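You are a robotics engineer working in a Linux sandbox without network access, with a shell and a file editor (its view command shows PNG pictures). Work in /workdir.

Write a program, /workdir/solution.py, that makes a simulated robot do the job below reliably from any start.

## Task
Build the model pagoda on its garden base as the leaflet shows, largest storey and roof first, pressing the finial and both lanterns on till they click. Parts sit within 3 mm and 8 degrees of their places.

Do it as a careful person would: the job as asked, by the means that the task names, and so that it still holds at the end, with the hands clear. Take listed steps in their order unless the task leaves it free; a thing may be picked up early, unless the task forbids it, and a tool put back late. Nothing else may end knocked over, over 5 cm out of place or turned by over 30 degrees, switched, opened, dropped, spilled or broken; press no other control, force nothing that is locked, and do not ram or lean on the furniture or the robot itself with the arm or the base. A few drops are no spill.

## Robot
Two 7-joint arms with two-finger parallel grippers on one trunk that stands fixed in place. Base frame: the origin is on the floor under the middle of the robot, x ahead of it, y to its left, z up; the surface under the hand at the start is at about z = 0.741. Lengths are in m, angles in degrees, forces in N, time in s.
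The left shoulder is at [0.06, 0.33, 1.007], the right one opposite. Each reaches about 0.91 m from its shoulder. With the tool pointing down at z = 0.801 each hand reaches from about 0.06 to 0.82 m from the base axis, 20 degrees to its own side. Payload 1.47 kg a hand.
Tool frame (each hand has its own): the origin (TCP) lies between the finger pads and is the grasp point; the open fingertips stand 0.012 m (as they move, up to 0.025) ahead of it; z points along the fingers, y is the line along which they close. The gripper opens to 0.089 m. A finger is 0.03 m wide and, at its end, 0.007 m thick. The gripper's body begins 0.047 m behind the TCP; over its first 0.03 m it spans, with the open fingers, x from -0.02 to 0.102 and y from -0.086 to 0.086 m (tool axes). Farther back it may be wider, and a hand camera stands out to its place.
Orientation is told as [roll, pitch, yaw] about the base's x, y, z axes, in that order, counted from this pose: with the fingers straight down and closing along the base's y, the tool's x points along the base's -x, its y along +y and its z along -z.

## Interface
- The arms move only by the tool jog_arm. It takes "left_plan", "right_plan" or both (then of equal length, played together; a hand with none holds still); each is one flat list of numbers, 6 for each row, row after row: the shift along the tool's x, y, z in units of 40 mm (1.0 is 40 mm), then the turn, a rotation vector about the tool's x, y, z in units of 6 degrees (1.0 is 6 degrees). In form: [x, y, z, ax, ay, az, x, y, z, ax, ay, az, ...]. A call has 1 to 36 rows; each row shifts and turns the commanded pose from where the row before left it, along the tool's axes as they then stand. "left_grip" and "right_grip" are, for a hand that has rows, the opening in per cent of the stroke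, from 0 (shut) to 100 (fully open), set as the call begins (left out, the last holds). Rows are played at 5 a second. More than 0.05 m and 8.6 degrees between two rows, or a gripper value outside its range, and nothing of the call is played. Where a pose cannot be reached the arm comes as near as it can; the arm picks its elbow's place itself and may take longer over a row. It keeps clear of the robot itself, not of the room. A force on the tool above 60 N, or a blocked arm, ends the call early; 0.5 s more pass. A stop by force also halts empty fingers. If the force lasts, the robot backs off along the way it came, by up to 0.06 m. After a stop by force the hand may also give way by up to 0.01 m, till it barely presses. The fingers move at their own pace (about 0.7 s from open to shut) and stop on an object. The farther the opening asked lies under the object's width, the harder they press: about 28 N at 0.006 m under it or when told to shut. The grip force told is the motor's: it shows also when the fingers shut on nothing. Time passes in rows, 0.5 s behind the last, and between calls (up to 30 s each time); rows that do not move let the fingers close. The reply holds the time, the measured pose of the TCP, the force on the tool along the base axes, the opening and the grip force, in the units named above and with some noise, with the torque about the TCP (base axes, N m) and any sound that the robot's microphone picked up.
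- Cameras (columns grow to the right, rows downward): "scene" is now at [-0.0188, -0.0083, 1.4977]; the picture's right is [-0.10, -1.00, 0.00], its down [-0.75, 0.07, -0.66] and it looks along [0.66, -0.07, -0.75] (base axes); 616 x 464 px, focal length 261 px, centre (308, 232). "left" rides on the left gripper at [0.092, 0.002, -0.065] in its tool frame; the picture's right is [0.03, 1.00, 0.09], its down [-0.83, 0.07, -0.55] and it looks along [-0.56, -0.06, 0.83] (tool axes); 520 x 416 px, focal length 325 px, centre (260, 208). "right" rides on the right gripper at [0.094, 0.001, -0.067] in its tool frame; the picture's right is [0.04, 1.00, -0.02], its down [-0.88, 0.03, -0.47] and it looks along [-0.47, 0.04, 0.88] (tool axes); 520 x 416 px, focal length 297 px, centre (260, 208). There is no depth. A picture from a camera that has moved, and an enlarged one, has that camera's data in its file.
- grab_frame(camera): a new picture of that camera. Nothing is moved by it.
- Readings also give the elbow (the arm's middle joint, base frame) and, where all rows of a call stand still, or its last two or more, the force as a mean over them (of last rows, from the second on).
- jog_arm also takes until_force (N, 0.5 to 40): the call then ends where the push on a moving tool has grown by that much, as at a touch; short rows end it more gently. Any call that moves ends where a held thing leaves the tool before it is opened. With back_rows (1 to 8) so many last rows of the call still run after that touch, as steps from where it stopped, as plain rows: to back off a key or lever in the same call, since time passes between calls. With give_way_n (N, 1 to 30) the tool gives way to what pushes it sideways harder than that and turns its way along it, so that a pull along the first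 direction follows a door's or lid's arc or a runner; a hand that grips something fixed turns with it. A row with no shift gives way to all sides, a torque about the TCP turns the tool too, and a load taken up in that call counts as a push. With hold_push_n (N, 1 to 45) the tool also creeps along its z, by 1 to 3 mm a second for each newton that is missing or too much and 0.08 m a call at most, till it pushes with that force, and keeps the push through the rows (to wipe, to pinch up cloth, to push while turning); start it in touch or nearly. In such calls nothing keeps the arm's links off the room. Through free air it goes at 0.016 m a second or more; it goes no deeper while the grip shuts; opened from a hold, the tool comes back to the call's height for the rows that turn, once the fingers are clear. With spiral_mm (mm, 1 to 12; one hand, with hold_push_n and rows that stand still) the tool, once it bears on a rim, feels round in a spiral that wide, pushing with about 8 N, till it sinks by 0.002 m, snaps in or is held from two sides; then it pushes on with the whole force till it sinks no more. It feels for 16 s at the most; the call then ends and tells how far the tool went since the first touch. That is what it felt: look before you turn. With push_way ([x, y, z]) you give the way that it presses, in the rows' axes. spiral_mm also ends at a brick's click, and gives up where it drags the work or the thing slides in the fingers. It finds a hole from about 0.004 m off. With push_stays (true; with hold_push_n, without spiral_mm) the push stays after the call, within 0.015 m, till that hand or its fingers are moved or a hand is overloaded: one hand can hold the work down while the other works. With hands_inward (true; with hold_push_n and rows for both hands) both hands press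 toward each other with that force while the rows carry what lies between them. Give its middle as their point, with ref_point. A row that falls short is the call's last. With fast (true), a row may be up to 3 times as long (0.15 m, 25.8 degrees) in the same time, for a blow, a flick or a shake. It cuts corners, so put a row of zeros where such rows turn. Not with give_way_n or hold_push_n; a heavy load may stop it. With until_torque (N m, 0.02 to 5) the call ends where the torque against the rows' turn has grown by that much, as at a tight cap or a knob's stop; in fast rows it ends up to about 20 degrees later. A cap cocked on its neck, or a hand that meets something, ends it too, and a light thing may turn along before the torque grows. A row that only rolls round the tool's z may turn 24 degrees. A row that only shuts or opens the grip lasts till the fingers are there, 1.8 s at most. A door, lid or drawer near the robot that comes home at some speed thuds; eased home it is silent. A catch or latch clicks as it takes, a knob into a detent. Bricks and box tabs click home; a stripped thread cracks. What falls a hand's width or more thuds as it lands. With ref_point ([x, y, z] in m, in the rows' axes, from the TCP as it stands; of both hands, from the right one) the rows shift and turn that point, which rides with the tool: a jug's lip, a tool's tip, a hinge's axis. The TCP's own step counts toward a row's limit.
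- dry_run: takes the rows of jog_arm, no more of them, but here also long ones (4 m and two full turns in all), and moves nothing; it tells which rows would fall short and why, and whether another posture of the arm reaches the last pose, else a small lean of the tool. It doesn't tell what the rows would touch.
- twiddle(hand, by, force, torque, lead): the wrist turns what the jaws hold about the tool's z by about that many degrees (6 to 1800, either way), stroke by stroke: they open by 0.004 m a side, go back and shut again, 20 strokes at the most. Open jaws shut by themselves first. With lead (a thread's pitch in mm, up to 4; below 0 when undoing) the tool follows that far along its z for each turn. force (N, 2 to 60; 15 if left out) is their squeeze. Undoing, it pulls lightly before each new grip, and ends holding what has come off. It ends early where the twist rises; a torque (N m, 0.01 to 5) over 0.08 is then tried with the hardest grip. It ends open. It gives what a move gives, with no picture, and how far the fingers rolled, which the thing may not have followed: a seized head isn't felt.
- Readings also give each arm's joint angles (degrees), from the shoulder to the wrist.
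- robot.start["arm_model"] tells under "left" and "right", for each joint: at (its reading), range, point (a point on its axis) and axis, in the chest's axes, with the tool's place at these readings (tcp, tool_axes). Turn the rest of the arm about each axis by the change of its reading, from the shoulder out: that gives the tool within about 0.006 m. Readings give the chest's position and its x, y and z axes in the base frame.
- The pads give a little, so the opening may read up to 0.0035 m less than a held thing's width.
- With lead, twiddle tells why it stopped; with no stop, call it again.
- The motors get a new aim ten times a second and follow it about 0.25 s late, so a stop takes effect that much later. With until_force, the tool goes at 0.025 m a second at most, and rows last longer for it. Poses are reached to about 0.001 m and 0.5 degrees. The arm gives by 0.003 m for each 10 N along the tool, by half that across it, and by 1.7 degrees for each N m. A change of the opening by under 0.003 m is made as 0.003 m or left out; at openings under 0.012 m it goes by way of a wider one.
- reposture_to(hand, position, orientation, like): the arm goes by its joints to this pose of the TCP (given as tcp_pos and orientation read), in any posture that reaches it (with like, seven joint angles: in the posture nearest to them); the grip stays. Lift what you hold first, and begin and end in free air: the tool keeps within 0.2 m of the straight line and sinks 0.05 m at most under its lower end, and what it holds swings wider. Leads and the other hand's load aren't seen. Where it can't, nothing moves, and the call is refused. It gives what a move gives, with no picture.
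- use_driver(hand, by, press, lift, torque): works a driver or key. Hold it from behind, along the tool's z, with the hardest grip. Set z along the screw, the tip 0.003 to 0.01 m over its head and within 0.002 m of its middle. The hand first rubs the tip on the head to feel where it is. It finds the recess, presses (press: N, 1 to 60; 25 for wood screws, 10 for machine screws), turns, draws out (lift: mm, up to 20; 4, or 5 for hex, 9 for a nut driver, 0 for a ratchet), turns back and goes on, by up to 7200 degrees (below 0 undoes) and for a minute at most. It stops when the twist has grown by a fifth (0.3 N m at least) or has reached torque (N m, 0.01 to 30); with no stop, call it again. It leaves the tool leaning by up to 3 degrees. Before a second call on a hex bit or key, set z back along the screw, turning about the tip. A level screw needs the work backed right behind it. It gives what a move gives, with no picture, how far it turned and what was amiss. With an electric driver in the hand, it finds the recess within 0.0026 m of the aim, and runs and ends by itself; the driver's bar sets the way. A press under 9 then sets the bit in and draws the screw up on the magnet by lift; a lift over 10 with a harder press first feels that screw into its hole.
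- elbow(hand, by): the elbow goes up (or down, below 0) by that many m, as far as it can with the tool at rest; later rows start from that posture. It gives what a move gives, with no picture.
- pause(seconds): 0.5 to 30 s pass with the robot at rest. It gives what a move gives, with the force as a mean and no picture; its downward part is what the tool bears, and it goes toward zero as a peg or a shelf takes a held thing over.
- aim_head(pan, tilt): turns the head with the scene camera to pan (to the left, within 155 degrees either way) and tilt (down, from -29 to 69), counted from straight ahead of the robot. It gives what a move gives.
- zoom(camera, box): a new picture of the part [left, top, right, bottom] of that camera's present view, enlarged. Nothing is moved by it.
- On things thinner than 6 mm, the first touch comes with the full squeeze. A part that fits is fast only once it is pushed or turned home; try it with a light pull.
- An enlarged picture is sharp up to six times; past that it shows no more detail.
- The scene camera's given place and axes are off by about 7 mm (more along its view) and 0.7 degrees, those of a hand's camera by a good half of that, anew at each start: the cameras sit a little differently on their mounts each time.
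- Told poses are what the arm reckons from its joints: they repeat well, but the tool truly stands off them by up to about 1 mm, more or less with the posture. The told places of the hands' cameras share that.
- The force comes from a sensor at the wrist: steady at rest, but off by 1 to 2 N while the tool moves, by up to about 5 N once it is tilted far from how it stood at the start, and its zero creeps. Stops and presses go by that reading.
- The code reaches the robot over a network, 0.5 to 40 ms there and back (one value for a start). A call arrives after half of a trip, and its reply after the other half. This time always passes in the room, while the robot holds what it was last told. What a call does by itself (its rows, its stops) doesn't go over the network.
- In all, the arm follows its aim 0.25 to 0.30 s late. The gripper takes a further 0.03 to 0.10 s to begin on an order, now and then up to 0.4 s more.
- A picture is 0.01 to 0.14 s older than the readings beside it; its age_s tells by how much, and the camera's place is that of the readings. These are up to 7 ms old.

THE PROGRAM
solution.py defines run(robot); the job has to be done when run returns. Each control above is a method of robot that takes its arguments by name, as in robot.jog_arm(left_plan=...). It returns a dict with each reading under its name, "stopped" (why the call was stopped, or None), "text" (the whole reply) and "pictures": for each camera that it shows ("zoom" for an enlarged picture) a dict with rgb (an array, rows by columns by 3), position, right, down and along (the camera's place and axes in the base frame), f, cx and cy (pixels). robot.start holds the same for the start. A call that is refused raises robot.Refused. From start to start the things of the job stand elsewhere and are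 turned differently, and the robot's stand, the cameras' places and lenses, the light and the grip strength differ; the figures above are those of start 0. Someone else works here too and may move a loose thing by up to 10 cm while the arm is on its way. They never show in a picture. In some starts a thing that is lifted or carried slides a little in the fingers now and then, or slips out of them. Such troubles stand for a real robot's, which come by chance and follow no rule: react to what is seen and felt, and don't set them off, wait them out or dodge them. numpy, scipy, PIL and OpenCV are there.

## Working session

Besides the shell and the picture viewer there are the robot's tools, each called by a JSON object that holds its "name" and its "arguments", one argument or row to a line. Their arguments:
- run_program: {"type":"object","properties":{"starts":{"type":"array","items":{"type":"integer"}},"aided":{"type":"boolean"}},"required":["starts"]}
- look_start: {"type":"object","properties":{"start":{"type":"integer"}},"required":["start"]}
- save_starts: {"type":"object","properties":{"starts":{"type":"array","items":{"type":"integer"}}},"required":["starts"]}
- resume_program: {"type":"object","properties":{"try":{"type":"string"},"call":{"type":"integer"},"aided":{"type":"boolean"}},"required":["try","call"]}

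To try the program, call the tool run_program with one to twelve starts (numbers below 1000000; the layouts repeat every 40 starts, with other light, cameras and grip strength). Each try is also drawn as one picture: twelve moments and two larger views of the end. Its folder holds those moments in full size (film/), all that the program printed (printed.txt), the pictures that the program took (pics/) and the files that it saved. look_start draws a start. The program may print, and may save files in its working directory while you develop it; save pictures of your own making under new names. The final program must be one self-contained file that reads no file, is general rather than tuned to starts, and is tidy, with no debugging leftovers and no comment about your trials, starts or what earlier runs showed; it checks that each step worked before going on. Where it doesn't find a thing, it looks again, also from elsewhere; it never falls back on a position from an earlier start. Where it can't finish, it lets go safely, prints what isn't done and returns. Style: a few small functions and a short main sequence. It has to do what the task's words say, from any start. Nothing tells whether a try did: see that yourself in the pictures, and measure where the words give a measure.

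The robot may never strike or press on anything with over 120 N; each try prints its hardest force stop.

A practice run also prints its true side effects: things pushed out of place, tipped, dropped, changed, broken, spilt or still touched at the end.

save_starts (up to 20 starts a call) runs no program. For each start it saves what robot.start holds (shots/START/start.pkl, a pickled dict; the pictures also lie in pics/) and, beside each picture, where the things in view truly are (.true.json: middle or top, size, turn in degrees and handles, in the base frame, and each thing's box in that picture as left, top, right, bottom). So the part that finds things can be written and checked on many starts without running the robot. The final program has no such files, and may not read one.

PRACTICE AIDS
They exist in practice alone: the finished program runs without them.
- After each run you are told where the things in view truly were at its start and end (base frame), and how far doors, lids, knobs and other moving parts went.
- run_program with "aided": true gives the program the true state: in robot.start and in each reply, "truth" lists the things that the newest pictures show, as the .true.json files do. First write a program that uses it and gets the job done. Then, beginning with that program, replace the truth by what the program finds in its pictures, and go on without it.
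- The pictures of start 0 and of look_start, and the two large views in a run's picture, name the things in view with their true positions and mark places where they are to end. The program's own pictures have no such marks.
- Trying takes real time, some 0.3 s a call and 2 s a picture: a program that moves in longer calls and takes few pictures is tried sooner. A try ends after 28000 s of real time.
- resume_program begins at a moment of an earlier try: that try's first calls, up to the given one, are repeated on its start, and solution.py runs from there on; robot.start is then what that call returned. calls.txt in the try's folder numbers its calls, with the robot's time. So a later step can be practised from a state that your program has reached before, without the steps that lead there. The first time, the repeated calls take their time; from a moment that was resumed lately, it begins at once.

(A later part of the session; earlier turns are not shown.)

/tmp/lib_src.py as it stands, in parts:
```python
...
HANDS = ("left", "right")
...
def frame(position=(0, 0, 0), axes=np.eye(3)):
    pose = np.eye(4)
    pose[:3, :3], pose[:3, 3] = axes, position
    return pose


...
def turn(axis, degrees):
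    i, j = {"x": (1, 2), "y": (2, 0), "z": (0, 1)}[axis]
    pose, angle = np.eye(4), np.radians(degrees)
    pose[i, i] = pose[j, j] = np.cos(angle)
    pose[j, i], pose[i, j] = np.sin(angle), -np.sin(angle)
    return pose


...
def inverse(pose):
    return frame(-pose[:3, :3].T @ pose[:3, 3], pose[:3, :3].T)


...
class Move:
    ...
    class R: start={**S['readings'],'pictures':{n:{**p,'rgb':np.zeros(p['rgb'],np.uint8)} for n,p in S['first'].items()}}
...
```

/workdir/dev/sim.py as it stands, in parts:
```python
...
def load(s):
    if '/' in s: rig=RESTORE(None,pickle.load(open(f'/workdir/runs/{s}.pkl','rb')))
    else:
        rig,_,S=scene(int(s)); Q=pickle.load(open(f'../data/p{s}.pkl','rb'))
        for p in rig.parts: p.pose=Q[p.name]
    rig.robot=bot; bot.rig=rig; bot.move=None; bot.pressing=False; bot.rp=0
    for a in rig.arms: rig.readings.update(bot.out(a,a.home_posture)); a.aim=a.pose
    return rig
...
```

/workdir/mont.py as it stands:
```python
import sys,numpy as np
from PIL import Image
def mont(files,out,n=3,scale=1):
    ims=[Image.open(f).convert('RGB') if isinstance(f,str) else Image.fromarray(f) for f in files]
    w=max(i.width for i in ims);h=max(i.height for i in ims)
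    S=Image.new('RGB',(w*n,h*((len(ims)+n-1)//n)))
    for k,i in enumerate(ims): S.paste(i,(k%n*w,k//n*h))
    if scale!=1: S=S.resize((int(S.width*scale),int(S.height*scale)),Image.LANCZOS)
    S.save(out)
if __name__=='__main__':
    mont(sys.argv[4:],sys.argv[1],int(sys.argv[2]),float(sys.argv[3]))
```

```bash
cd /workdir && cat dev/m_main.py dev/dbg.py dev/sim.py dev/lib.py dev/show.py mk.py build.py sm.sh dev/s2.sh lg.py ed.py
```

```text
_call=Rig.call
def _counted(self,control,**a):
    _N[1]+=1
    q0=self.readings.get(a.get('hand','')+'_joint angles')
    r=_call(self,control,**a)
    if control=='reposture_to':
        if not _MOVES: _MOVES.append(open('moves.txt','w'))
        print(_N[1],a['hand'],repr([q0,np.round(a['like'],1).tolist(),r[a['hand']+'_joint angles'],r[a['hand']+'_contact_force']]),r['text'][:0],file=_MOVES[0],flush=True)
    s=[(k,r[k]) for k in r if 'sound' in k or 'heard' in k]
    if s or (r.get('stopped') and 'as much as' not in r['stopped']): DBG('   !!',_N[1],control,s,r.get('stopped'))
    moved=[]; T=r.get('truth') or []
    for t in (T['things'] if isinstance(T,dict) and 'things' in T else T):
        p=np.array(t['centre'],float)*1000; L=_TRUE.setdefault(t['name'],[])
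        if any(a.load is not None and np.linalg.norm(a.load.centre()*1000-p)<25 for a in self.arms):
            L[:]=[q for q in L if np.linalg.norm(q-p)>20]; continue
        k=min(range(len(L)),key=lambda k:np.linalg.norm(L[k]-p),default=None)
        if k is None or np.linalg.norm(L[k]-p)>20: L.append(p)
        elif np.abs(L[k]-p).max()>1.5: moved.append('%s %s'%(t['name'],np.round(p-L[k]))); L[k]=p
    if moved: DBG('   ~~',_N[1],control,*moved[:4],len(moved))
    return r
_TRUE={}; _MOVES=[]
Rig.call=_counted
class _Stop(Exception): pass
_mount=mount
def mount(rig,part,mishaps):
    k=rig.parts.index(part)
    if not mishaps: SAVE('state%02d'%k,STATE(rig)); DBG('=====',k,part.name,'call',_N[1],'t',rig.readings['t'])
    if k>=UPTO: raise _Stop
    return _mount(rig,part,mishaps)
def VERDICT(rig):
    T=rig.call('grab_frame',camera='scene').get('truth') or []; SAVE('endtruth',T)
    poses=[p.pose for p in rig.parts]; out={}
    for p,pl in places(rig).items():
        p.pose=replace(pl,guide=None).pose(); key=p.name.replace('left ','').replace('right ','').rstrip(' 12345')
        for t in T:
            if key in t['name'] and np.linalg.norm(t['centre']-p.centre())<0.015:
                out[rig.parts.index(p)]=np.r_[(t['centre']-p.centre())*1000,t.get('tilt',0),0 if p.shape.period==ROUND else wrap(t['yaw']-bearing(rig.base.pose[:3,0]),90)]
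    for p,q in zip(rig.parts,poses): p.pose=q
    if out:
        A=np.array(list(out.values())); d=np.median(A,0)*(1,1,1,0,1); A-=d
        DBG('VERDICT',d,'worst',np.abs(A).max(0),'unseen',[k for k in range(17) if k not in out and k not in (5,7,9,11,13)])
def run(robot):
    import traceback
    _OUT[0]=open('dbg.txt','w'); SNAPPING[0]=True; rig=None
    try:
        if RESUME and robot.start.get('t',1)>0: rig=RESTORE(robot,min(map(_pickle.loads,RESUME),key=lambda S:sum(np.abs(np.subtract(S['readings'][k],robot.start[k])).sum() for k in ('left_joint angles','right_joint angles','t') if k in robot.start)))
        else: rig=Rig(robot); get_ready(rig); survey(rig,rig.parts[0])
        build(rig)
    except _Stop: pass
    except Exception: DBG(traceback.format_exc()[-900:] if not isinstance(__import__('sys').exc_info()[1],Trouble) else 'ENDED %s'%__import__('sys').exc_info()[1])
    for arm in rig.arms:
        with contextlib.suppress(Trouble): arm.retire()
    try: SAVE('state_end',STATE(rig)); VERDICT(rig)
    except Exception: DBG(traceback.format_exc()[-500:])
    rig.call('aim_head',pan=150,tilt=0); DBG('done',rig.readings['t'],'calls',_N[1],'built',len(rig.built))
import time as _time, pickle as _pickle, os as _os
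def _fmt(a):
    if isinstance(a,np.ndarray) and a.shape==(4,4):
        return '<%.1f %.1f %.1f y%.1f t%.1f>'%(*(a[:3,3]*1000),bearing(a[:3,0]),angle(a[:3,2],UP))
    if isinstance(a,(float,np.floating)): return '%.3f'%a
    if isinstance(a,(list,tuple,np.ndarray)):
        if isinstance(a,np.ndarray) and a.ndim==0: return '%.4f'%a
        return '['+' '.join(('%.2f'%v if isinstance(v,(float,np.floating)) else _fmt(v)) for v in a)+']'
    return str(a)
_T0=_time.time()
_OUT=[None]
def DBG(*a): print('%4d'%(_time.time()-_T0),*[_fmt(v) for v in a],file=_OUT[0],flush=True)
def PACK(v): return dict(jpg=cv2.imencode('.png',v.rgb)[1],pose=v.pose,f=v.f,centre=v.centre,white=v.white,covers=v.covers)
def UNPACK(d): return View(cv2.imdecode(d['jpg'],1),d['pose'],d['f'],d['centre'],d['white'],d['covers'])
def SAVE(n,o): _pickle.dump(o,open(n+'.pkl','wb'))
LASTMARK=[None]
def MARK(*a): LASTMARK[0]=a

_N=[0,0]
def OVERLAY(view,things,others,k=1,count=500,col=(0,255,255)):
    img=cv2.resize(view.rgb,None,fx=k,fy=k,interpolation=cv2.INTER_CUBIC)
    for t in things:
        if t.pose is None: continue
        p,_=outline(view,t,covers_of(view,t,others),count)
        for u,v in (view.project(apply(t.pose,p))+.5)*k-.5: img[int(round(v)),int(round(u))]=col
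    return img
def STATE(rig):
    return dict(calls=_N[1],snaps=_N[0],readings={k:v for k,v in rig.readings.items() if k not in('pictures','truth')},first={c.name:{**c.first,'rgb':np.shape(c.first['rgb'])} for c in [rig.head]+[a.camera for a in rig.arms]},
      cams=[(c.correction,c.green,c.grey_by_green) for c in [rig.head]+[a.camera for a in rig.arms]],arms=[(a.mount,a.aim) for a in rig.arms],scale=rig.base.mm/MM,poses=[t.pose for t in rig.things],built=[rig.parts.index(p) for p in rig.built])
def RESTORE(robot,S):
    class R: start={**S['readings'],'pictures':{n:{**p,'rgb':np.zeros(p['rgb'],np.uint8)} for n,p in S['first'].items()}}
    rig=Rig(R); rig.robot=robot; _N[:]=S['snaps'],S['calls']
    for c,v in zip([rig.head]+[a.camera for a in rig.arms],S['cams']): c.correction,c.green,c.grey_by_green=v
    for a,v in zip(rig.arms,S['arms']): a.mount,a.aim=v
    furnish(rig,S['poses'][3],S['scale'])
    for t,p in zip(rig.things,S['poses']): t.pose=p
    rig.built=[rig.parts[k] for k in S['built']]
    return rig
SNAPPING=[False]
def SNAP(name,views,things,rig):
    if not SNAPPING[0]: return
    _N[0]+=1; n='s%03d_%s_%s'%(_N[0],name,things[-1].name.replace(' ',''))
    cv2.imwrite(n+'.jpg',np.hstack([OVERLAY(v,things,rig.things) for v in views])[...,::-1],[1,96])
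    SAVE(n,dict(state=STATE(rig),views=[dict(PACK(v),jpg=cv2.imencode('.jpg',v.rgb,[1,97])[1]) for v in views]))
# kinematic rehearsal: perfect sight, no physics.  python3 sim.py LAYOUT|RUN/state00 ...
import warnings; warnings.simplefilter("ignore")
import lib,os
from t7 import *
G=lib.__dict__
class Bot:
    class Refused(Exception): pass
    n=0
    def out(s,arm,q,width=None):
        T=arm.kinematics.chain([q])[2][0]; h=arm.hand; s.n+=1
        r={h+'_tcp_pos':T[:3,3],h+'_orientation':Rotation.from_matrix((T@turn('y',180))[:3,:3]).as_euler('xyz',degrees=True),h+'_joint angles':np.array(q),'stopped':None,'t':0}
        if width is not None: r[h+'_width']=width
        return r
    def reposture_to(s,hand,position,orientation,like): s.rp+=1; return s.out(s.rig.arms[HANDS.index(hand)],like)
    def jog_arm(s,**a):
        arm=[x for x in s.rig.arms if x.hand+'_plan' in a][0]; T=arm.aim; q=arm.reading('joint angles')
        rows=np.reshape(a[arm.hand+'_plan'],(-1,6))*np.repeat([.04,np.radians(6)],3)
        for r in rows: T=T@twist(r)
        Q,ok=arm.kinematics.solve([T],q)
        if not ok[0]: print('   ROW FALLS SHORT',arm.hand,Q[0].round())
        w=a.get(arm.hand+'_grip'); w=None if w is None else w/100*OPEN
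        if w is not None and s.move and s.move.arm is arm and abs(w-max(0,s.move.width-.007))<1e-5: w=s.move.width
        r=s.out(arm,Q[0],w)
        if s.pressing and len(rows)==1: r['heard']='snap'
        return r
    def aim_head(s,**a): return dict(t=0)
    pause=aim_head
bot=Bot()
class V:
    def __init__(s,p): s.pose=p
Camera.whole=lambda c: V([a.pose@a.mount for a in c.rig.arms if a.camera is c][0] if c.name!='scene' else np.eye(4))
Camera.close_up=lambda c,w,*a:w
for n in ('settle','track','certainty','watch'): G[n]=lambda *a,**k:0.5
G['guess']=lambda rig,part,*a,**k:(0.5,part.pose)
for n in ('check_neighbours','check_model'): G[n]=lambda *a:None
_co,_pr,_va=carry_out,press,vantage
f=lambda T:'h%.0f t%.0f'%(bearing(np.cross(UP,T[:3,1])),np.degrees(np.arctan2(T[2,0],-T[2,2])))
def co(rig,m):
    bot.move=m; a,b=m.part.pose@m.tool,m.place.pose()@m.tool; mat=m.place.support is rig.mat
    if m.cost>float(os.environ.get('C',3.5)) or mat: print('  %s %s c%.1f w%.0f %s>%s %s'%(m.part.name,m.arm.hand[0],m.cost,m.width*1e3,f(a),f(b),'(mat)'*mat))
    _co(rig,m)
def pr(rig,part):
    bot.pressing=True; bot.move=None
    try: _pr(rig,part)
    finally: bot.pressing=False
G['carry_out'],G['press']=co,pr
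_D=DBG
def D(*a):
    if 'TROUBLE' in str(a[0]) or os.environ.get('V'): print('  ',*[lib._fmt(v) for v in a])
G['DBG']=D
def load(s):
    if '/' in s: rig=RESTORE(None,pickle.load(open(f'/workdir/runs/{s}.pkl','rb')))
    else:
        rig,_,S=scene(int(s)); Q=pickle.load(open(f'../data/p{s}.pkl','rb'))
        for p in rig.parts: p.pose=Q[p.name]
    rig.robot=bot; bot.rig=rig; bot.move=None; bot.pressing=False; bot.rp=0
    for a in rig.arms: rig.readings.update(bot.out(a,a.home_posture)); a.aim=a.pose
    return rig
if __name__=='__main__':
  for s in sys.argv[1:]:
    rig=load(s); print('layout',s); t=time.time()
    for part,place in places(rig).items():
        if part in rig.built: continue
        try:
            if not any(w in part.name for w in os.environ.get('P','').split(',')):
                for a in rig.arms: rig.readings.update(bot.out(a,a.home_posture)); a.aim=a.pose
                part.pose=place.pose(); rig.built.append(part); continue
            G['mount'](rig,part,0)
        except Trouble as e:
            print('  FAILED',part.name,e); part.pose=place.pose(); rig.built.append(part)
            for a in rig.arms: a.load=None; rig.readings.update(bot.out(a,a.home_posture)); a.aim=a.pose
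    print('  repostures',bot.rp,'time %.0f'%(time.time()-t),flush=True)
import sys,json,pickle,glob,time
sys.path.insert(0,'/workdir')
from mont import mont
from build import source
open('/tmp/lib_src.py','w').write(source())
exec(compile(source(),'/tmp/lib_src.py','exec'))
np.set_printoptions(precision=3,suppress=True,linewidth=170)
def picture(f):
    d=json.load(open(f.replace('.png','.json'))); d['rgb']=cv2.imread(f)[...,::-1].copy(); return d
def pview(f,corr=np.eye(4),white=150.):
    p=picture(f); return View(p['rgb'],camera_pose(p)@corr,p['f'],np.array([p['cx'],p['cy']])-.5,np.ones(3)*white,np.zeros((0,4,3)))
def draw(view,things,k=1,others=(),col=(0,255,255),count=1200,img=None):
    img=cv2.resize(view.rgb,None,fx=k,fy=k,interpolation=cv2.INTER_CUBIC if k>=1 else cv2.INTER_AREA) if img is None else img
    for t in things:
        if t.pose is None: continue
        p,_=outline(view,t,covers_of(view,t,others),count)
        for u,v in (view.project(apply(t.pose,p))+.5)*k-.5: img[int(round(v)),int(round(u))]=col
    return img
class Fake:
    class Refused(Exception): pass
    def __init__(s,n): s.start=pickle.load(open(f'/workdir/shots/{n%40}/start.pkl','rb'))
def set_arm(arm,pose,width=None):
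    q,ok=arm.kinematics.solve([pose]); R=arm.rig.readings; h=arm.hand
    R[h+'_tcp_pos']=pose[:3,3]; R[h+'_orientation']=Rotation.from_matrix((pose@turn('y',180))[:3,:3]).as_euler('xyz',degrees=True); R[h+'_joint angles']=q[0]
    if width is not None: R[h+'_width']=width
def snap(f):
    f=glob.glob('/workdir/runs/'+f+'*.pkl')[0]; D=pickle.load(open(f,'rb')); return RESTORE(None,D['state']),[UNPACK(v) for v in D['views']]
def six(T): return untwist(T)*np.repeat([1000,57.3],3)
from lib import *
import os
ims=[]; k=float(os.environ.get('K',1))
for f in sys.argv[1:]:
    n=os.path.basename(glob.glob('/workdir/runs/'+f+'*.pkl')[0])[:-4].split('_')[-1]
    rig,V=snap(f); T=[p for p in rig.parts if p.name.replace(' ','')==n or p in rig.built or os.environ.get('ALL')]
    ims+=[draw(v,[rig.base]+T,k,rig.things,count=300) for v in V]
mont(ims,'../pics/m.png',int(os.environ.get('C',2)),1)
import sys,pickle
from build import source
upto=int(sys.argv[1]) if len(sys.argv)>1 else 99
res=[pickle.dumps(d.get('state',d)) for f in sys.argv[2:] for d in [pickle.load(open(f,'rb'))]]
import os
s=source(False,['m_main']+os.environ.get('X','').split())+'\nUPTO=%d\nRESUME=%r\n'%(upto,res); compile(s,'s','exec'); open('/workdir/solution.py','w').write(s)
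for f,r in zip(sys.argv[2:],res): print(f,'call',pickle.loads(r)['calls'])
import sys,glob,re
def source(final=False,extra=()):
    parts=[open(f).read().strip('\n') for f in sorted(glob.glob('/workdir/src/*.py'))]
    s='\n\n\n'.join(parts)+'\n'
    if final: return re.sub(r'^ *(DBG|SNAP|MARK)\(.*\n','',s,flags=re.M)
    return s+'\n\n'+'\n'.join(open('/workdir/dev/'+f+'.py').read() for f in ('dbg',*extra))
if __name__=='__main__':
    a=sys.argv[1:]
    s=source(a==['final'],[] if a==['final'] else a); compile(s,'solution.py','exec'); open('/workdir/solution.py','w').write(s); print(s.count('\n'),'lines')
for d in /workdir/runs/$1_*; do r=$(basename $d); echo "--- $r"; python3 /workdir/lg.py $r | grep -E "=====|TROUBLE|STOP|OTHER|refused|~~|gone|jumped|Error|done|pop|thud|VERDICT|ENDED" | grep -v "lantern \[.*\] 1$" | awk '/=====/{h=$3" "$4" "$5; next}{print (h?"["h"] ":"") $0; h=""}' | cut -c1-${W:-140} | uniq -c | sed 's/^ *1 //' | head -${N:-25}; done
export OMP_NUM_THREADS=1 OPENBLAS_NUM_THREADS=1; cd /workdir/dev
(python3 sim.py $1 > /tmp/a.txt 2>&1 & python3 sim.py $2 > /tmp/b.txt 2>&1; wait); cat /tmp/a.txt /tmp/b.txt | uniq -c | sed 's/^ *1 //' | tr -s ' ' | cut -c1-150
import sys,re
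# lg.py RUN [from-part [to-part]] ; compact view of dbg.txt
f=sys.argv[1]; a=int(sys.argv[2]) if len(sys.argv)>2 else 0; b=int(sys.argv[3]) if len(sys.argv)>3 else 99
k=-1; out=[]
for l in open(f'/workdir/runs/{f}/dbg.txt'):
    l=re.sub(' +',' ',l.rstrip()); m=re.search(r'===== (\d+)',l)
    if m: k=int(m.group(1))
    if not a<=k<=b: continue
    if not m: l=re.sub(r'^ ?\d+ ','',l)
    l=re.sub(r'(\[[^\]]*\])',lambda m:re.sub(r'-?\d+\.\d+',lambda n:('%.1f'%float(n.group())).replace('-0.0','0').replace('.0',''),m.group(1)),l)
    w=l.split()[0] if l.split() else ''
    if w in('lower','press') and 'plan' not in l:
        l=l.replace('False ','').replace('True','STOP')
        if w=='lower' and 'STOP' not in l: l=re.sub(r'(\d+\.\d)\d* \[.*',r'\1',l)
        if out and out[-1].startswith(w) and 'plan' not in out[-1]:
            out[-1]=(out[-1] if w=='lower' else 'press ..')+l[5:]; continue
    if w=='via' or w=='seek': continue
    out.append(l)
print('\n'.join(o[:330] for o in out))
def sub(f,a,b,n=1):
    p='/workdir/src/'+f+'.py' if '/' not in f else f
    s=open(p).read(); assert s.count(a)>=1,('missing',a[:70]); assert n==0 or s.count(a)==n,('many',s.count(a),a[:70]); open(p,'w').write(s.replace(a,b))
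def between(f,a,b,new):
    p='/workdir/src/'+f+'.py' if '/' not in f else f
    s=open(p).read(); i=s.index(a); j=s.index(b,i+1) if b else len(s); open(p,'w').write(s[:i]+new+s[j:])
```

```bash
cd /workdir && python3 lg.py 033_start19 2 2 | cut -c1-260 | head -70
```

```text
 472 ===== 2 stair call 237 t 280.500
inspect stair 0.611 <750.2 -236.1 742.4 y40.3 t0.2>
plan stair 4.848 [inf 2.2] [3.3 3.3]
move stair right 4.848 tool <-8.0 -0.0 29.2 y180.0 t180.0> to <626.5 -49.0 752.3 y4.0 t0.0>
hover 0.477 <750.7 -235.5 742.6 y40.4 t0.2> <744.0 -241.0 806.6 y-139.5 t179.8>
down [-0.4 -0.1 -0.2 -1.6 0.4 -2]
gripped 29.041 28.900 27.0000 [-0.3 0.1 0.3]
watch 0.436 off [-3.3 0.5 25.8 0.1 -1.1 0] moved [0.8 0.2 -0.3 -0.1 -1.1 -0.1] support [0.4]
watch 0.369 off [-0.9 -0.5 3.5 0.7 -0.1 0.4] moved [0.2 -0.4 2 -0.4 0 -0.5] support [0.3]
watch 0.354 off [0 0.3 7.4 0.4 0.5 0.1] moved [-0.3 0.3 -2.5 -0.3 0.3 -0.1] support [0.2]
watch 0.356 off [1.2 -0.8 4.4 -0.4 -0.7 -0.3] moved [-0.7 -0.3 1.4 0.5 -0.6 0.4] support [0.3]
mishap the stair cannot be lined up with its place 28.900 <626.2 -49.0 761.4 y4.2 t0.2>
TROUBLE the stair cannot be lined up with its place
base 0.459 [0.3 0.1 0 0 0 0]
presence scene right lantern 0.454
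presence scene left lantern 0.402
inspect stair 0.620 <750.5 -237.7 742.4 y40.4 t0.0>
plan stair 4.855 [inf 2.2] [3.3 3.3]
move stair right 4.855 tool <-8.0 -0.0 29.2 y180.0 t180.0> to <626.5 -49.0 752.3 y4.0 t0.0>
hover 0.465 <751.0 -237.1 742.6 y40.4 t0.0> <744.3 -242.8 806.7 y-139.4 t179.9>
down [0.2 -0.4 -0.5 2.1 -0.2 -4]
gripped 29.041 28.900 27.6000 [-0.2 0 0.1]
watch 0.443 off [-3.6 0.2 25.9 0 -1.1 0.1] moved [0.8 0.2 -0.2 -0.1 -1.3 0] support [0.4]
watch 0.387 off [-0.1 0.9 5.3 0.6 0.5 0.3] moved [-0.6 1 0.1 -0.4 0.6 -0.3] support [0.2]
lower STOP [-0.2 -0.1] 3.983 [0.1 0.1 0.5] STOP [1.1 0] 4.159 [-0.2 -0.2 0.5] STOP [-0.5 0.8] 4.083 [-0.3 -0.1 0.8] STOP [0.4 -0.7] 4.159 [-0.2 0 0.6]
watch 0.346 off [-1 -1.7 6.8 -0.5 -0.6 -0.9] moved [-0.6 0.2 0.6 0.6 -0.4 0.6] support [0.3]
watch 0.374 off [-2.7 -0.6 5.3 -0.1 0.4 0.3] moved [0.9 0 -0.4 -0.1 0.4 -0.2] support [0.2]
lower STOP [-0.3 0.1] 4.075 [-0.1 0.1 0.7] STOP [0.8 -0.4] 4.075 [-0.5 0 0.5] STOP [0.5 1] 4.206 [-0.4 -0.1 0.8] STOP [-0.4 0.6] 4.078 [-0.3 0 0.8] STOP [-0.9 0.5] 4.278 [-0.2 -0.1 0.7] STOP [-0.6 -1.1] 3.978 [-0.4 -0.3 0.6] STOP [0.6 -0.7] 3.835 [-0.5 -0.1 0.
watch 0.348 off [0.8 -1.2 7.8 -0.2 -0.9 -0.5] moved [-0.3 -0.2 0.5 0.2 -1.1 0.4] support [0.2]
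watch 0.376 off [-0.8 -0.5 4.6 -0.2 0.6 0.1] moved [-0.1 -0.1 0.3 0.2 0.9 -0.1] support [0.3]
lower [0.9 0.1] 3.3 STOP [1.4 0.2] 3.563 [-0.4 -0.1 -0.2] STOP [1.6 0.9] 5.249 [-0.7 -0.3 0.2] [1.1 2] 3.0 STOP [-0.7 0.8] 3.135 [-0.3 0 0.7] [-1.6 0.8] 3.3 STOP [-1.4 -0.4] 3.463 [-0.6 -0.1 0.9] [-0.3 -1.3] 3.4 [1 -0.7] 3.3 STOP [1.4 -0.4] 3.375 [-0.5 -0.3 0.
mishap the stair does not go in 28.900 <627.4 -49.4 763.6 y4.0 t0.2>
TROUBLE the stair does not go in
base 0.458 [0.5 0.1 0 0 0 0]
presence scene right lantern 0.469
presence scene left lantern 0.422
inspect stair 0.645 <749.0 -237.1 742.6 y40.2 t0.1>
plan stair 4.800 [inf 2.1] [3.3 3.3]
trial 0.316 room 3.917 29.070
trial 0.337 room 3.931 29.104
trial 1.639 room 3.932 [-22.8 81]
trial 1.943 room 3.563 [-33 45]
trial 2.621 room 4.000 [-32.4 81]
rescue [2.3 inf 1.6]
nudge stair 1.639 <765.1 -221.2 775.8 y17.5 t151.2> [-53.1 -61.2 0]
hover 0.276 <749.0 -237.1 742.4 y40.2 t0.1> <764.6 -220.6 805.9 y17.5 t151.2>
down [0.4 0.2 0.6 -3.7 0.3 -0.8]
nudged [-52.6 -60.9 0.6] [-0.3 0.1 0.1]
presence right spire block 0.244
inspect stair 0.317 <695.1 -281.5 742.5 y8.9 t0.6>
plan stair 3.520 [inf 1.5] [3.3 3.3]
move stair right 3.520 tool <-8.0 0.0 29.2 y0.0 t180.0> to <626.5 -49.0 752.3 y4.0 t0.0>
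hover 0.264 <694.9 -281.4 742.6 y8.8 t0.6> <687.0 -282.2 805.9 y8.9 t179.5>
down [1 -0.2 -8.6 -1.6 -1.6 -1.6]
mishap the fingers met something on their way to the stair 42.500 <694.9 -281.4 742.6 y8.8 t0.6>
TROUBLE the fingers met something on their way to the stair
base 0.452 [0.5 0.1 0 0 0 0]
presence scene right lantern 0.450
presence scene left lantern 0.417
inspect stair 0.635 <694.1 -272.6 742.4 y9.1 t0.4>
plan stair 3.543 [inf 1.5] [3.3 3.3]
trial 0.175 room 4.000 29.509
trial 0.221 room 4.100 29.057
rescue [3.2 inf inf]
move stair right 3.189 tool <-2.8 -0.2 30.8 y1.4 t174.1> to <674.7 -346.3 743.1 y4.0 t0.0>
hover 0.422 <693.6 -272.9 742.1 y9.2 t0.4> <691.3 -273.2 805.9 y10.4 t174.4>
down [0 0.1 0.1 -1.6 -3 3.2]
gripped 29.509 29.300 27.5000 [-0.4 -0.1 0.5]
inspect stair 0.635 <675.7 -346.3 742.6 y4.9 t0.4>
plan stair 3.511 [inf 1.5] [3.3 3.3]
```

```bash
cd /workdir && for s in 22 24; do python3 lg.py 033_start$s 16 16 | cut -c1-220 | head -24; done
```

```text
2223 ===== 16 finial call 1156 t 1259.500
inspect finial 0.497 <692.7 -434.2 741.0 y-52.3 t91.9>
plan finial 4.616 [inf 2.8] [1.2 1.2]
move finial right 4.616 tool <-21.9 0.0 12.4 y0.0 t90.0> to <633.4 27.6 1017.5 y33.1 t0.0>
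hover 0.425 <693.0 -433.9 740.7 y-52.3 t91.9> <684.6 -423.6 798.1 y127.6 t178.0>
down [-0.6 0.4 -5.6 -1.7 -0.3 1.3]
mishap the fingers met something on their way to the finial 19.800 <693.0 -433.9 740.7 y-52.3 t91.9>
TROUBLE the fingers met something on their way to the finial
base 0.448 [0.4 -0.1 0 0 0 0]
presence scene ringed spire 0.412
presence scene stair 0.473
presence scene right lantern 0.453
presence scene left lantern 0.488
inspect finial 0.502 <692.6 -434.1 740.9 y-52.4 t91.5>
plan finial 4.629 [inf 2.8] [1.2 1.2]
move finial right 4.629 tool <-21.9 0.0 12.4 y0.0 t90.0> to <633.4 27.6 1017.5 y33.1 t0.0>
hover 0.434 <692.9 -433.8 740.6 y-52.4 t91.5> <685.2 -423.4 797.4 y127.8 t178.5>
down [-0.6 0.5 -5.6 3.4 2.5 -4]
mishap the fingers met something on their way to the finial 19.800 <692.9 -433.8 740.6 y-52.4 t91.5>
TROUBLE the fingers met something on their way to the finial
base 0.446 [0.4 -0.1 0 0 0 0]
presence scene ringed spire 0.416
presence scene stair 0.474
presence scene right lantern 0.466
2298 ===== 16 finial call 1021 t 1234.700
inspect finial 0.580 <733.0 -297.9 751.4 y123.7 t91.7>
plan finial inf [inf inf] [1.3 1.4]
trial 3.655 room 0.879 22.309
trial 2.544 room 1.239 12.860
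trial 7.510 room 0.347 [-19.9 18]
trial 7.593 room 0.321 [-18.6 18]
rescue [3.8 inf 7.5]
move finial right 3.765 tool <-20.2 -7.8 3.4 y-87.9 t88.0> to <615.2 -183.6 759.2 y-0.5 t92.0>
hover 0.533 <733.1 -297.8 751.9 y123.7 t91.7> <728.7 -304.6 809.0 y179.7 t179.1>
down [0.5 1.3 -4 2.3 -2.9 -1]
mishap the fingers met something on their way to the finial 36.000 <733.1 -297.8 751.9 y123.7 t91.7>
TROUBLE the fingers met something on their way to the finial
base 0.407 [-1.4 -1.6 0 0 0 -1.4]
presence scene ringed spire 0.398
presence scene stair 0.461
presence scene right lantern 0.527
presence scene left lantern 0.510
inspect finial 0.612 <733.2 -297.2 752.1 y123.5 t91.8>
plan finial inf [inf inf] [1.3 1.4]
trial 2.745 room 0.930 12.901
trial 2.337 room 1.555 12.905
trial 6.503 room 0.875 [-17.4 18]
trial 4.557 room 1.108 [-16.1 27]
```

```bash
cd /workdir && ls runs/033_start19 | grep -i stair | grep pkl | tr '\n' ' '; cd dev && K=1.2 python3 show.py $(ls ../runs/033_start19 | grep watch_stair | grep pkl | sed -n 2,3p | sed 's/_watch.*//; s/^/033_start19\//')
```

```text
s015_inspect_stair.pkl s016_hover_stair.pkl s017_watch_stair.pkl s018_watch_stair.pkl s019_watch_stair.pkl s020_watch_stair.pkl s024_inspect_stair.pkl s025_hover_stair.pkl s026_watch_stair.pkl s027_watch_stair.pkl s028_watch_stair.pkl s029_watch_stair.pkl s030_watch_stair.pkl s031_watch_stair.pkl s035_inspect_stair.pkl s036_hover_stair.pkl s038_inspect_stair.pkl s039_hover_stair.pkl s044_inspect_stair.pkl s045_hover_stair.pkl s046_inspect_stair.pkl s047_hover_stair.pkl s051_inspect_stair.pkl s054_inspect_stair.pkl s055_hover_stair.pkl s056_inspect_stair.pkl s058_inspect_stair.pkl s059_hover_stair.pkl s060_watch_stair.pkl s061_watch_stair.pkl s062_watch_stair.pkl s136_presence_stair.pkl 
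```

View /workdir/pics/m.png

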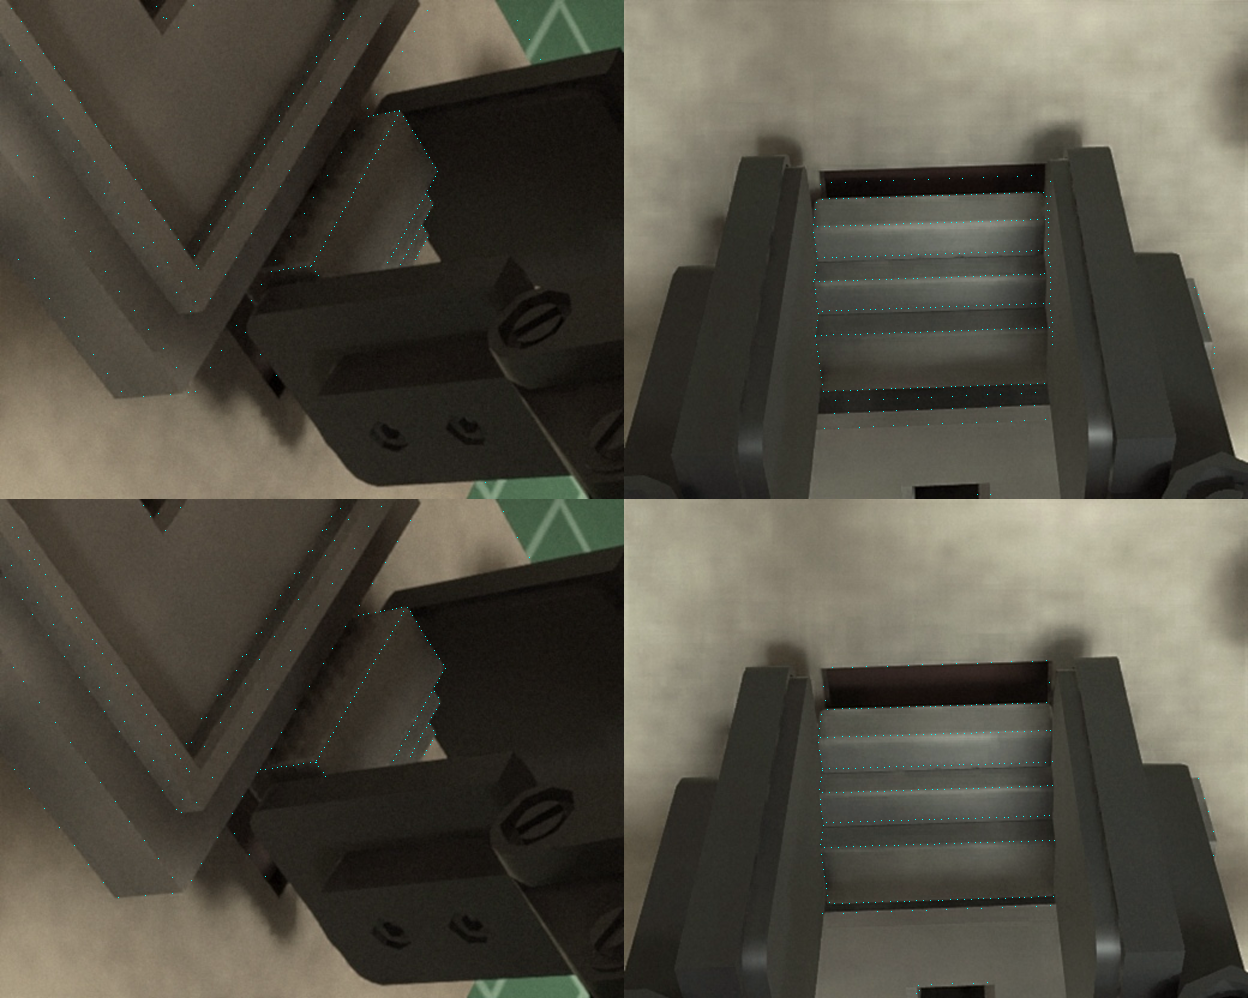

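```bash
cd /workdir/dev && cat > y1.py <<'E'
from lib import *
import os
rows=[]
for f in sorted(glob.glob('../runs/033_start*/s*_watch_*.pkl')):
    D=pickle.load(open(f,'rb')); S=D['state']; R=S['readings']
    cams=[]
    for k,h in enumerate(HANDS):
        T=frame(R[h+'_tcp_pos'],Rotation.from_euler('xyz',R[h+'_orientation'],degrees=True).as_matrix())@turn('y',180)
        cams.append(T@S['arms'][k][0]@S['cams'][k+1][0])
    d=[]
    for v in D['views']:
        c=min(cams,key=lambda c:np.linalg.norm(c[:3,3]-v['pose'][:3,3])); e=(inverse(c)@v['pose'])[:3,3]*1000
        if np.linalg.norm(e)<10: d.append(e)
    rows.append((f[8:-4],np.array(d)))
A=np.concatenate([r[1] for r in rows]); print(len(rows),np.percentile(np.hypot(A[:,0],A[:,1]),[50,75,90,97,99,100]),np.percentile(np.abs(A[:,2]),[50,75,90,97,99,100]))
for n,d in rows:
    if np.hypot(d[:,0],d[:,1]).max()>1.3: print(n,d.round(1).tolist())
E
python3 y1.py
```

```text
439 [0.735 1.073 1.414 1.756 2.232 2.854] [0.252 0.438 0.649 0.856 1.066 2.042]
033_start15/s095_watch_finial [[-0.5, -0.7, 0.3], [1.3, 0.7, 0.3]]
033_start16/s020_watch_stair [[-0.3, 0.4, 0.5], [-1.1, -1.2, -0.1]]
033_start17/s018_watch_stair [[-0.3, -0.6, -0.3], [-0.6, -1.3, 0.4]]
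033_start17/s019_watch_stair [[-0.3, -1.0, -0.3], [0.7, -1.4, 0.6]]
033_start17/s033_watch_storey2 [[-0.8, -1.3, -0.3], [0.5, -0.4, 0.6]]
033_start17/s034_watch_storey2 [[-0.7, -1.2, -0.0], [0.3, -0.3, 0.4]]
033_start17/s035_watch_storey2 [[-0.8, -1.2, 0.4], [0.1, -1.3, 0.2]]
033_start17/s038_watch_roof2 [[-0.2, -1.7, -0.4], [0.3, -0.2, 0.4]]
033_start17/s039_watch_roof2 [[0.1, -1.3, -0.6], [-0.5, 1.2, -1.6]]
033_start17/s051_watch_roof3 [[0.4, -1.2, -0.2], [-0.5, -1.2, 0.4]]
033_start17/s065_watch_storey5 [[1.1, -1.0, 0.2], [0.5, -0.2, 0.2]]
033_start17/s066_watch_storey5 [[1.1, -1.0, 0.3], [0.7, -0.2, 0.2]]
033_start17/s067_watch_storey5 [[1.0, -1.1, 0.4], [0.6, -0.2, 0.1]]
033_start17/s081_watch_roof5 [[1.6, -0.3, -0.1], [-0.4, -1.1, 0.6]]
033_start17/s082_watch_roof5 [[1.5, -0.2, -0.0], [0.0, -1.1, 0.0]]
033_start17/s083_watch_roof5 [[1.4, -0.5, 0.3], [0.0, -0.9, -0.4]]
033_start17/s087_watch_pillar [[1.9, -0.9, 0.4], [1.5, -0.9, 0.2]]
033_start17/s088_watch_pillar [[1.2, -0.8, -0.1], [1.0, -0.9, -0.0], [-0.2, -0.3, -0.0], [-0.1, -0.3, -0.1]]
033_start17/s091_watch_spireblock [[1.5, -0.4, 0.2], [-0.2, 0.4, 0.4]]
033_start17/s093_watch_spireblock [[1.6, -0.7, 0.0], [0.4, 0.7, 0.1]]
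033_start17/s096_watch_ringedspire [[1.3, -1.3, 1.0], [0.6, 0.3, -0.8]]
033_start19/s018_watch_stair [[-1.1, 0.1, 0.0], [-0.7, -1.9, 0.8]]
033_start19/s061_watch_stair [[1.0, -0.3, -0.2], [-0.0, -1.4, -0.2]]
033_start19/s062_watch_stair [[1.1, -0.4, -0.4], [-0.5, -1.3, 0.1]]
033_start19/s117_watch_pillar [[0.8, 0.4, -0.2], [0.8, 0.4, 0.1], [-1.4, -0.4, -0.3], [-1.5, -0.1, -0.1]]
033_start19/s122_watch_spireblock [[1.0, 0.1, 0.0], [-1.5, -0.1, 0.8]]
033_start19/s125_watch_ringedspire [[0.2, 0.4, 0.1], [-1.6, -0.6, -0.2]]
033_start19/s126_watch_ringedspire [[0.4, 0.4, -0.1], [-1.5, -1.0, -0.4]]
033_start19/s132_watch_finial [[2.2, -0.8, 0.0], [1.3, -0.2, -0.3]]
033_start20/s005_watch_leftlantern [[-0.6, -1.1, 0.2], [0.5, 0.0, -0.7]]
033_start20/s006_watch_leftlantern [[-0.7, -1.1, 0.2], [1.4, 0.3, -0.7]]
033_start20/s073_watch_pillar [[-1.5, -0.5, -0.4], [-1.3, -0.6, -0.1]]
033_start20/s075_watch_pillar [[-1.6, -0.1, 0.4], [-1.4, 0.2, 0.3], [1.0, -1.1, 0.3], [1.0, -1.1, 0.3]]
033_start20/s078_watch_spireblock [[-2.7, -0.5, -0.5], [0.0, -2.1, 0.3]]
033_start20/s079_watch_spireblock [[-2.8, -0.5, -0.4], [0.0, -2.2, -0.2]]
033_start20/s080_watch_spireblock [[-2.4, -0.7, -0.7], [0.5, -1.8, 0.1]]
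033_start21/s028_watch_stair [[-0.7, 0.1, -0.1], [0.8, -1.1, 0.1]]
033_start21/s053_watch_storey3 [[1.4, -0.1, 0.4], [-0.2, 0.2, 0.3]]
033_start21/s054_watch_storey3 [[1.3, -0.1, 0.5], [-0.5, -0.2, 0.4]]
033_start21/s055_watch_storey3 [[1.3, -0.2, 0.3], [-0.4, 0.1, 0.3]]
033_start21/s070_watch_roof4 [[-0.9, -1.0, -0.1], [-0.5, 0.3, -0.4]]
033_start21/s073_watch_storey5 [[1.6, -0.2, 0.6], [-0.6, 0.2, 0.2]]
033_start21/s074_watch_storey5 [[1.5, -0.2, 0.8], [-0.6, 0.4, 0.2]]
033_start21/s085_watch_pillar [[1.3, 0.6, 0.1], [1.2, 0.7, -0.2], [-0.7, -0.2, 0.5], [-0.5, -0.3, 0.3]]
033_start21/s088_watch_spireblock [[-1.3, 0.0, 0.7], [1.1, 1.0, -0.1]]
033_start21/s090_watch_spireblock [[-2.1, -0.1, 2.0], [1.0, -0.7, -0.3]]
033_start21/s094_watch_ringedspire [[-2.7, -0.4, 0.8], [0.8, 0.7, -0.1]]
033_start21/s095_watch_ringedspire [[-0.3, 1.5, -0.0], [-0.4, 1.3, -0.0]]
033_start21/s096_watch_ringedspire [[-2.1, 0.1, 0.7], [-0.1, 1.5, -0.4]]
033_start21/s097_watch_ringedspire [[-2.0, 0.1, 0.6], [-0.1, 1.0, -0.1]]
033_start21/s098_watch_ringedspire [[-1.7, -0.8, 0.7], [-0.3, 0.7, 0.2]]
033_start21/s101_watch_finial [[0.8, 0.4, -0.1], [0.0, -1.4, 0.6]]
033_start21/s102_watch_finial [[0.9, 0.4, -0.1], [-0.2, -1.5, 0.9]]
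033_start21/s103_watch_finial [[0.7, 0.3, -0.2], [0.1, -1.5, 1.1]]
033_start22/s006_watch_leftlantern [[-0.3, -1.3, -0.1], [1.1, -0.4, -0.7]]
033_start22/s007_watch_leftlantern [[-0.2, -1.3, -0.1], [1.2, 0.0, -0.7]]
033_start22/s008_watch_leftlantern [[-0.3, -1.4, 0.0], [1.1, -0.3, -0.6]]
033_start22/s019_watch_stair [[-0.2, -0.1, 0.3], [0.4, -1.5, -0.3]]
033_start22/s020_watch_stair [[-0.1, 0.2, 0.3], [0.4, -1.3, 0.6]]
033_start22/s021_watch_stair [[-0.3, -0.1, 0.2], [0.8, -1.5, -0.1]]
033_start22/s023_watch_stair [[-0.3, -0.1, 0.2], [0.5, -1.6, -0.2]]
033_start22/s040_watch_storey2 [[1.7, 0.2, -0.5], [0.5, -0.6, 0.4]]
033_start22/s043_watch_roof2 [[-0.4, 1.5, -0.1], [0.1, -0.2, 0.6]]
033_start22/s053_watch_roof3 [[-0.1, 1.4, 0.1], [0.2, -0.2, 0.2]]
033_start22/s058_watch_storey4 [[1.1, 0.3, 0.1], [0.5, -1.4, 0.4]]
033_start22/s059_watch_storey4 [[1.1, 0.3, 0.3], [0.6, -1.2, 0.3]]
033_start22/s063_watch_roof4 [[0.4, 1.4, 0.2], [0.5, -0.8, 0.3]]
033_start22/s064_watch_roof4 [[0.5, 1.4, 0.3], [0.3, -0.6, 0.0]]
033_start22/s068_watch_storey5 [[0.5, 0.9, 0.6], [0.6, -1.3, 0.5]]
033_start22/s070_watch_storey5 [[0.4, 0.9, 0.9], [0.4, -1.3, 0.5]]
033_start22/s081_watch_roof5 [[0.7, 1.1, 0.6], [0.5, -1.4, 0.2]]
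033_start22/s083_watch_roof5 [[0.7, 1.1, 1.2], [0.5, -1.4, 0.6]]
033_start22/s090_watch_pillar [[-1.1, -1.0, 0.3], [-1.1, -1.1, -0.1]]
033_start22/s091_watch_pillar [[-1.5, -0.6, 0.2], [-1.1, -0.3, -0.0]]
033_start22/s093_watch_pillar [[-1.5, -0.6, 0.3], [-1.1, -0.3, 0.1]]
033_start22/s094_watch_pillar [[-1.0, -0.1, 0.1], [-0.9, -0.2, 0.1], [1.2, 1.0, 0.8], [1.1, 0.9, 0.3]]
033_start22/s097_watch_spireblock [[-1.4, 0.3, -0.5], [1.2, -1.2, 0.7]]
033_start22/s098_watch_spireblock [[-1.3, 0.3, -0.6], [1.0, -1.0, 0.6]]
033_start22/s125_watch_finial [[-0.9, 0.2, -0.2], [0.3, 1.7, -0.6]]
033_start22/s126_watch_finial [[-0.9, 0.2, 0.1], [0.6, 2.0, -0.8]]
033_start22/s127_watch_finial [[-0.8, 0.2, 0.0], [0.6, 2.4, -0.3]]
033_start24/s080_watch_pillar [[-1.6, -0.3, 0.1], [-1.3, -0.2, -0.5]]
033_start24/s092_watch_ringedspire [[-1.3, 0.6, 0.1], [0.5, 0.6, 1.1]]
033_start24/s106_watch_finial [[0.8, -0.7, 0.1], [1.4, 1.6, -0.5]]
033_start25/s029_watch_stair [[-0.4, 0.0, 0.2], [-0.8, -1.3, 0.6]]
033_start25/s031_watch_stair [[-0.4, -0.0, 0.2], [0.2, -1.3, 0.5]]
033_start26/s025_watch_stair [[-2.1, 0.5, -0.4], [-0.0, 0.1, 0.4]]
033_start26/s026_watch_stair [[-1.4, -0.4, -0.3], [0.4, 0.2, 0.0]]
033_start26/s027_watch_stair [[-2.2, 0.5, -0.4], [0.4, -0.1, 0.4]]
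033_start26/s028_watch_stair [[-1.4, -0.3, -0.2], [-0.2, 0.1, 0.2]]
033_start27/s004_watch_leftlantern [[-2.0, 0.4, 0.1], [-0.7, -0.1, -0.3]]
033_start27/s005_watch_leftlantern [[-2.1, 0.6, 0.1], [-0.5, 0.3, -0.4]]
033_start27/s006_watch_leftlantern [[-2.3, 0.7, 0.0], [-1.2, -0.3, -0.5]]
033_start27/s018_watch_stair [[-1.4, -0.2, 0.3], [-0.9, -0.1, -0.3]]
033_start27/s019_watch_stair [[-2.6, 0.2, -0.2], [-0.6, -0.9, -0.2]]
033_start27/s020_watch_stair [[-1.4, 1.7, 0.2], [-0.6, -0.9, 0.4]]
033_start27/s024_watch_storey1 [[-0.6, 1.6, -0.1], [-0.8, 0.1, -0.1]]
033_start27/s025_watch_storey1 [[-0.6, 1.6, -0.2], [-1.1, 0.2, -0.1]]
033_start27/s026_watch_storey1 [[-0.6, 1.6, -0.2], [-1.1, -0.5, 0.5]]
033_start27/s034_watch_storey2 [[-1.5, 0.1, 0.0], [-0.8, -0.2, 0.2]]
033_start27/s035_watch_storey2 [[-1.4, 0.1, -0.1], [-0.9, 0.0, 0.4]]
033_start27/s036_watch_storey2 [[-1.4, 0.1, -0.2], [-1.1, 0.2, -0.1]]
```

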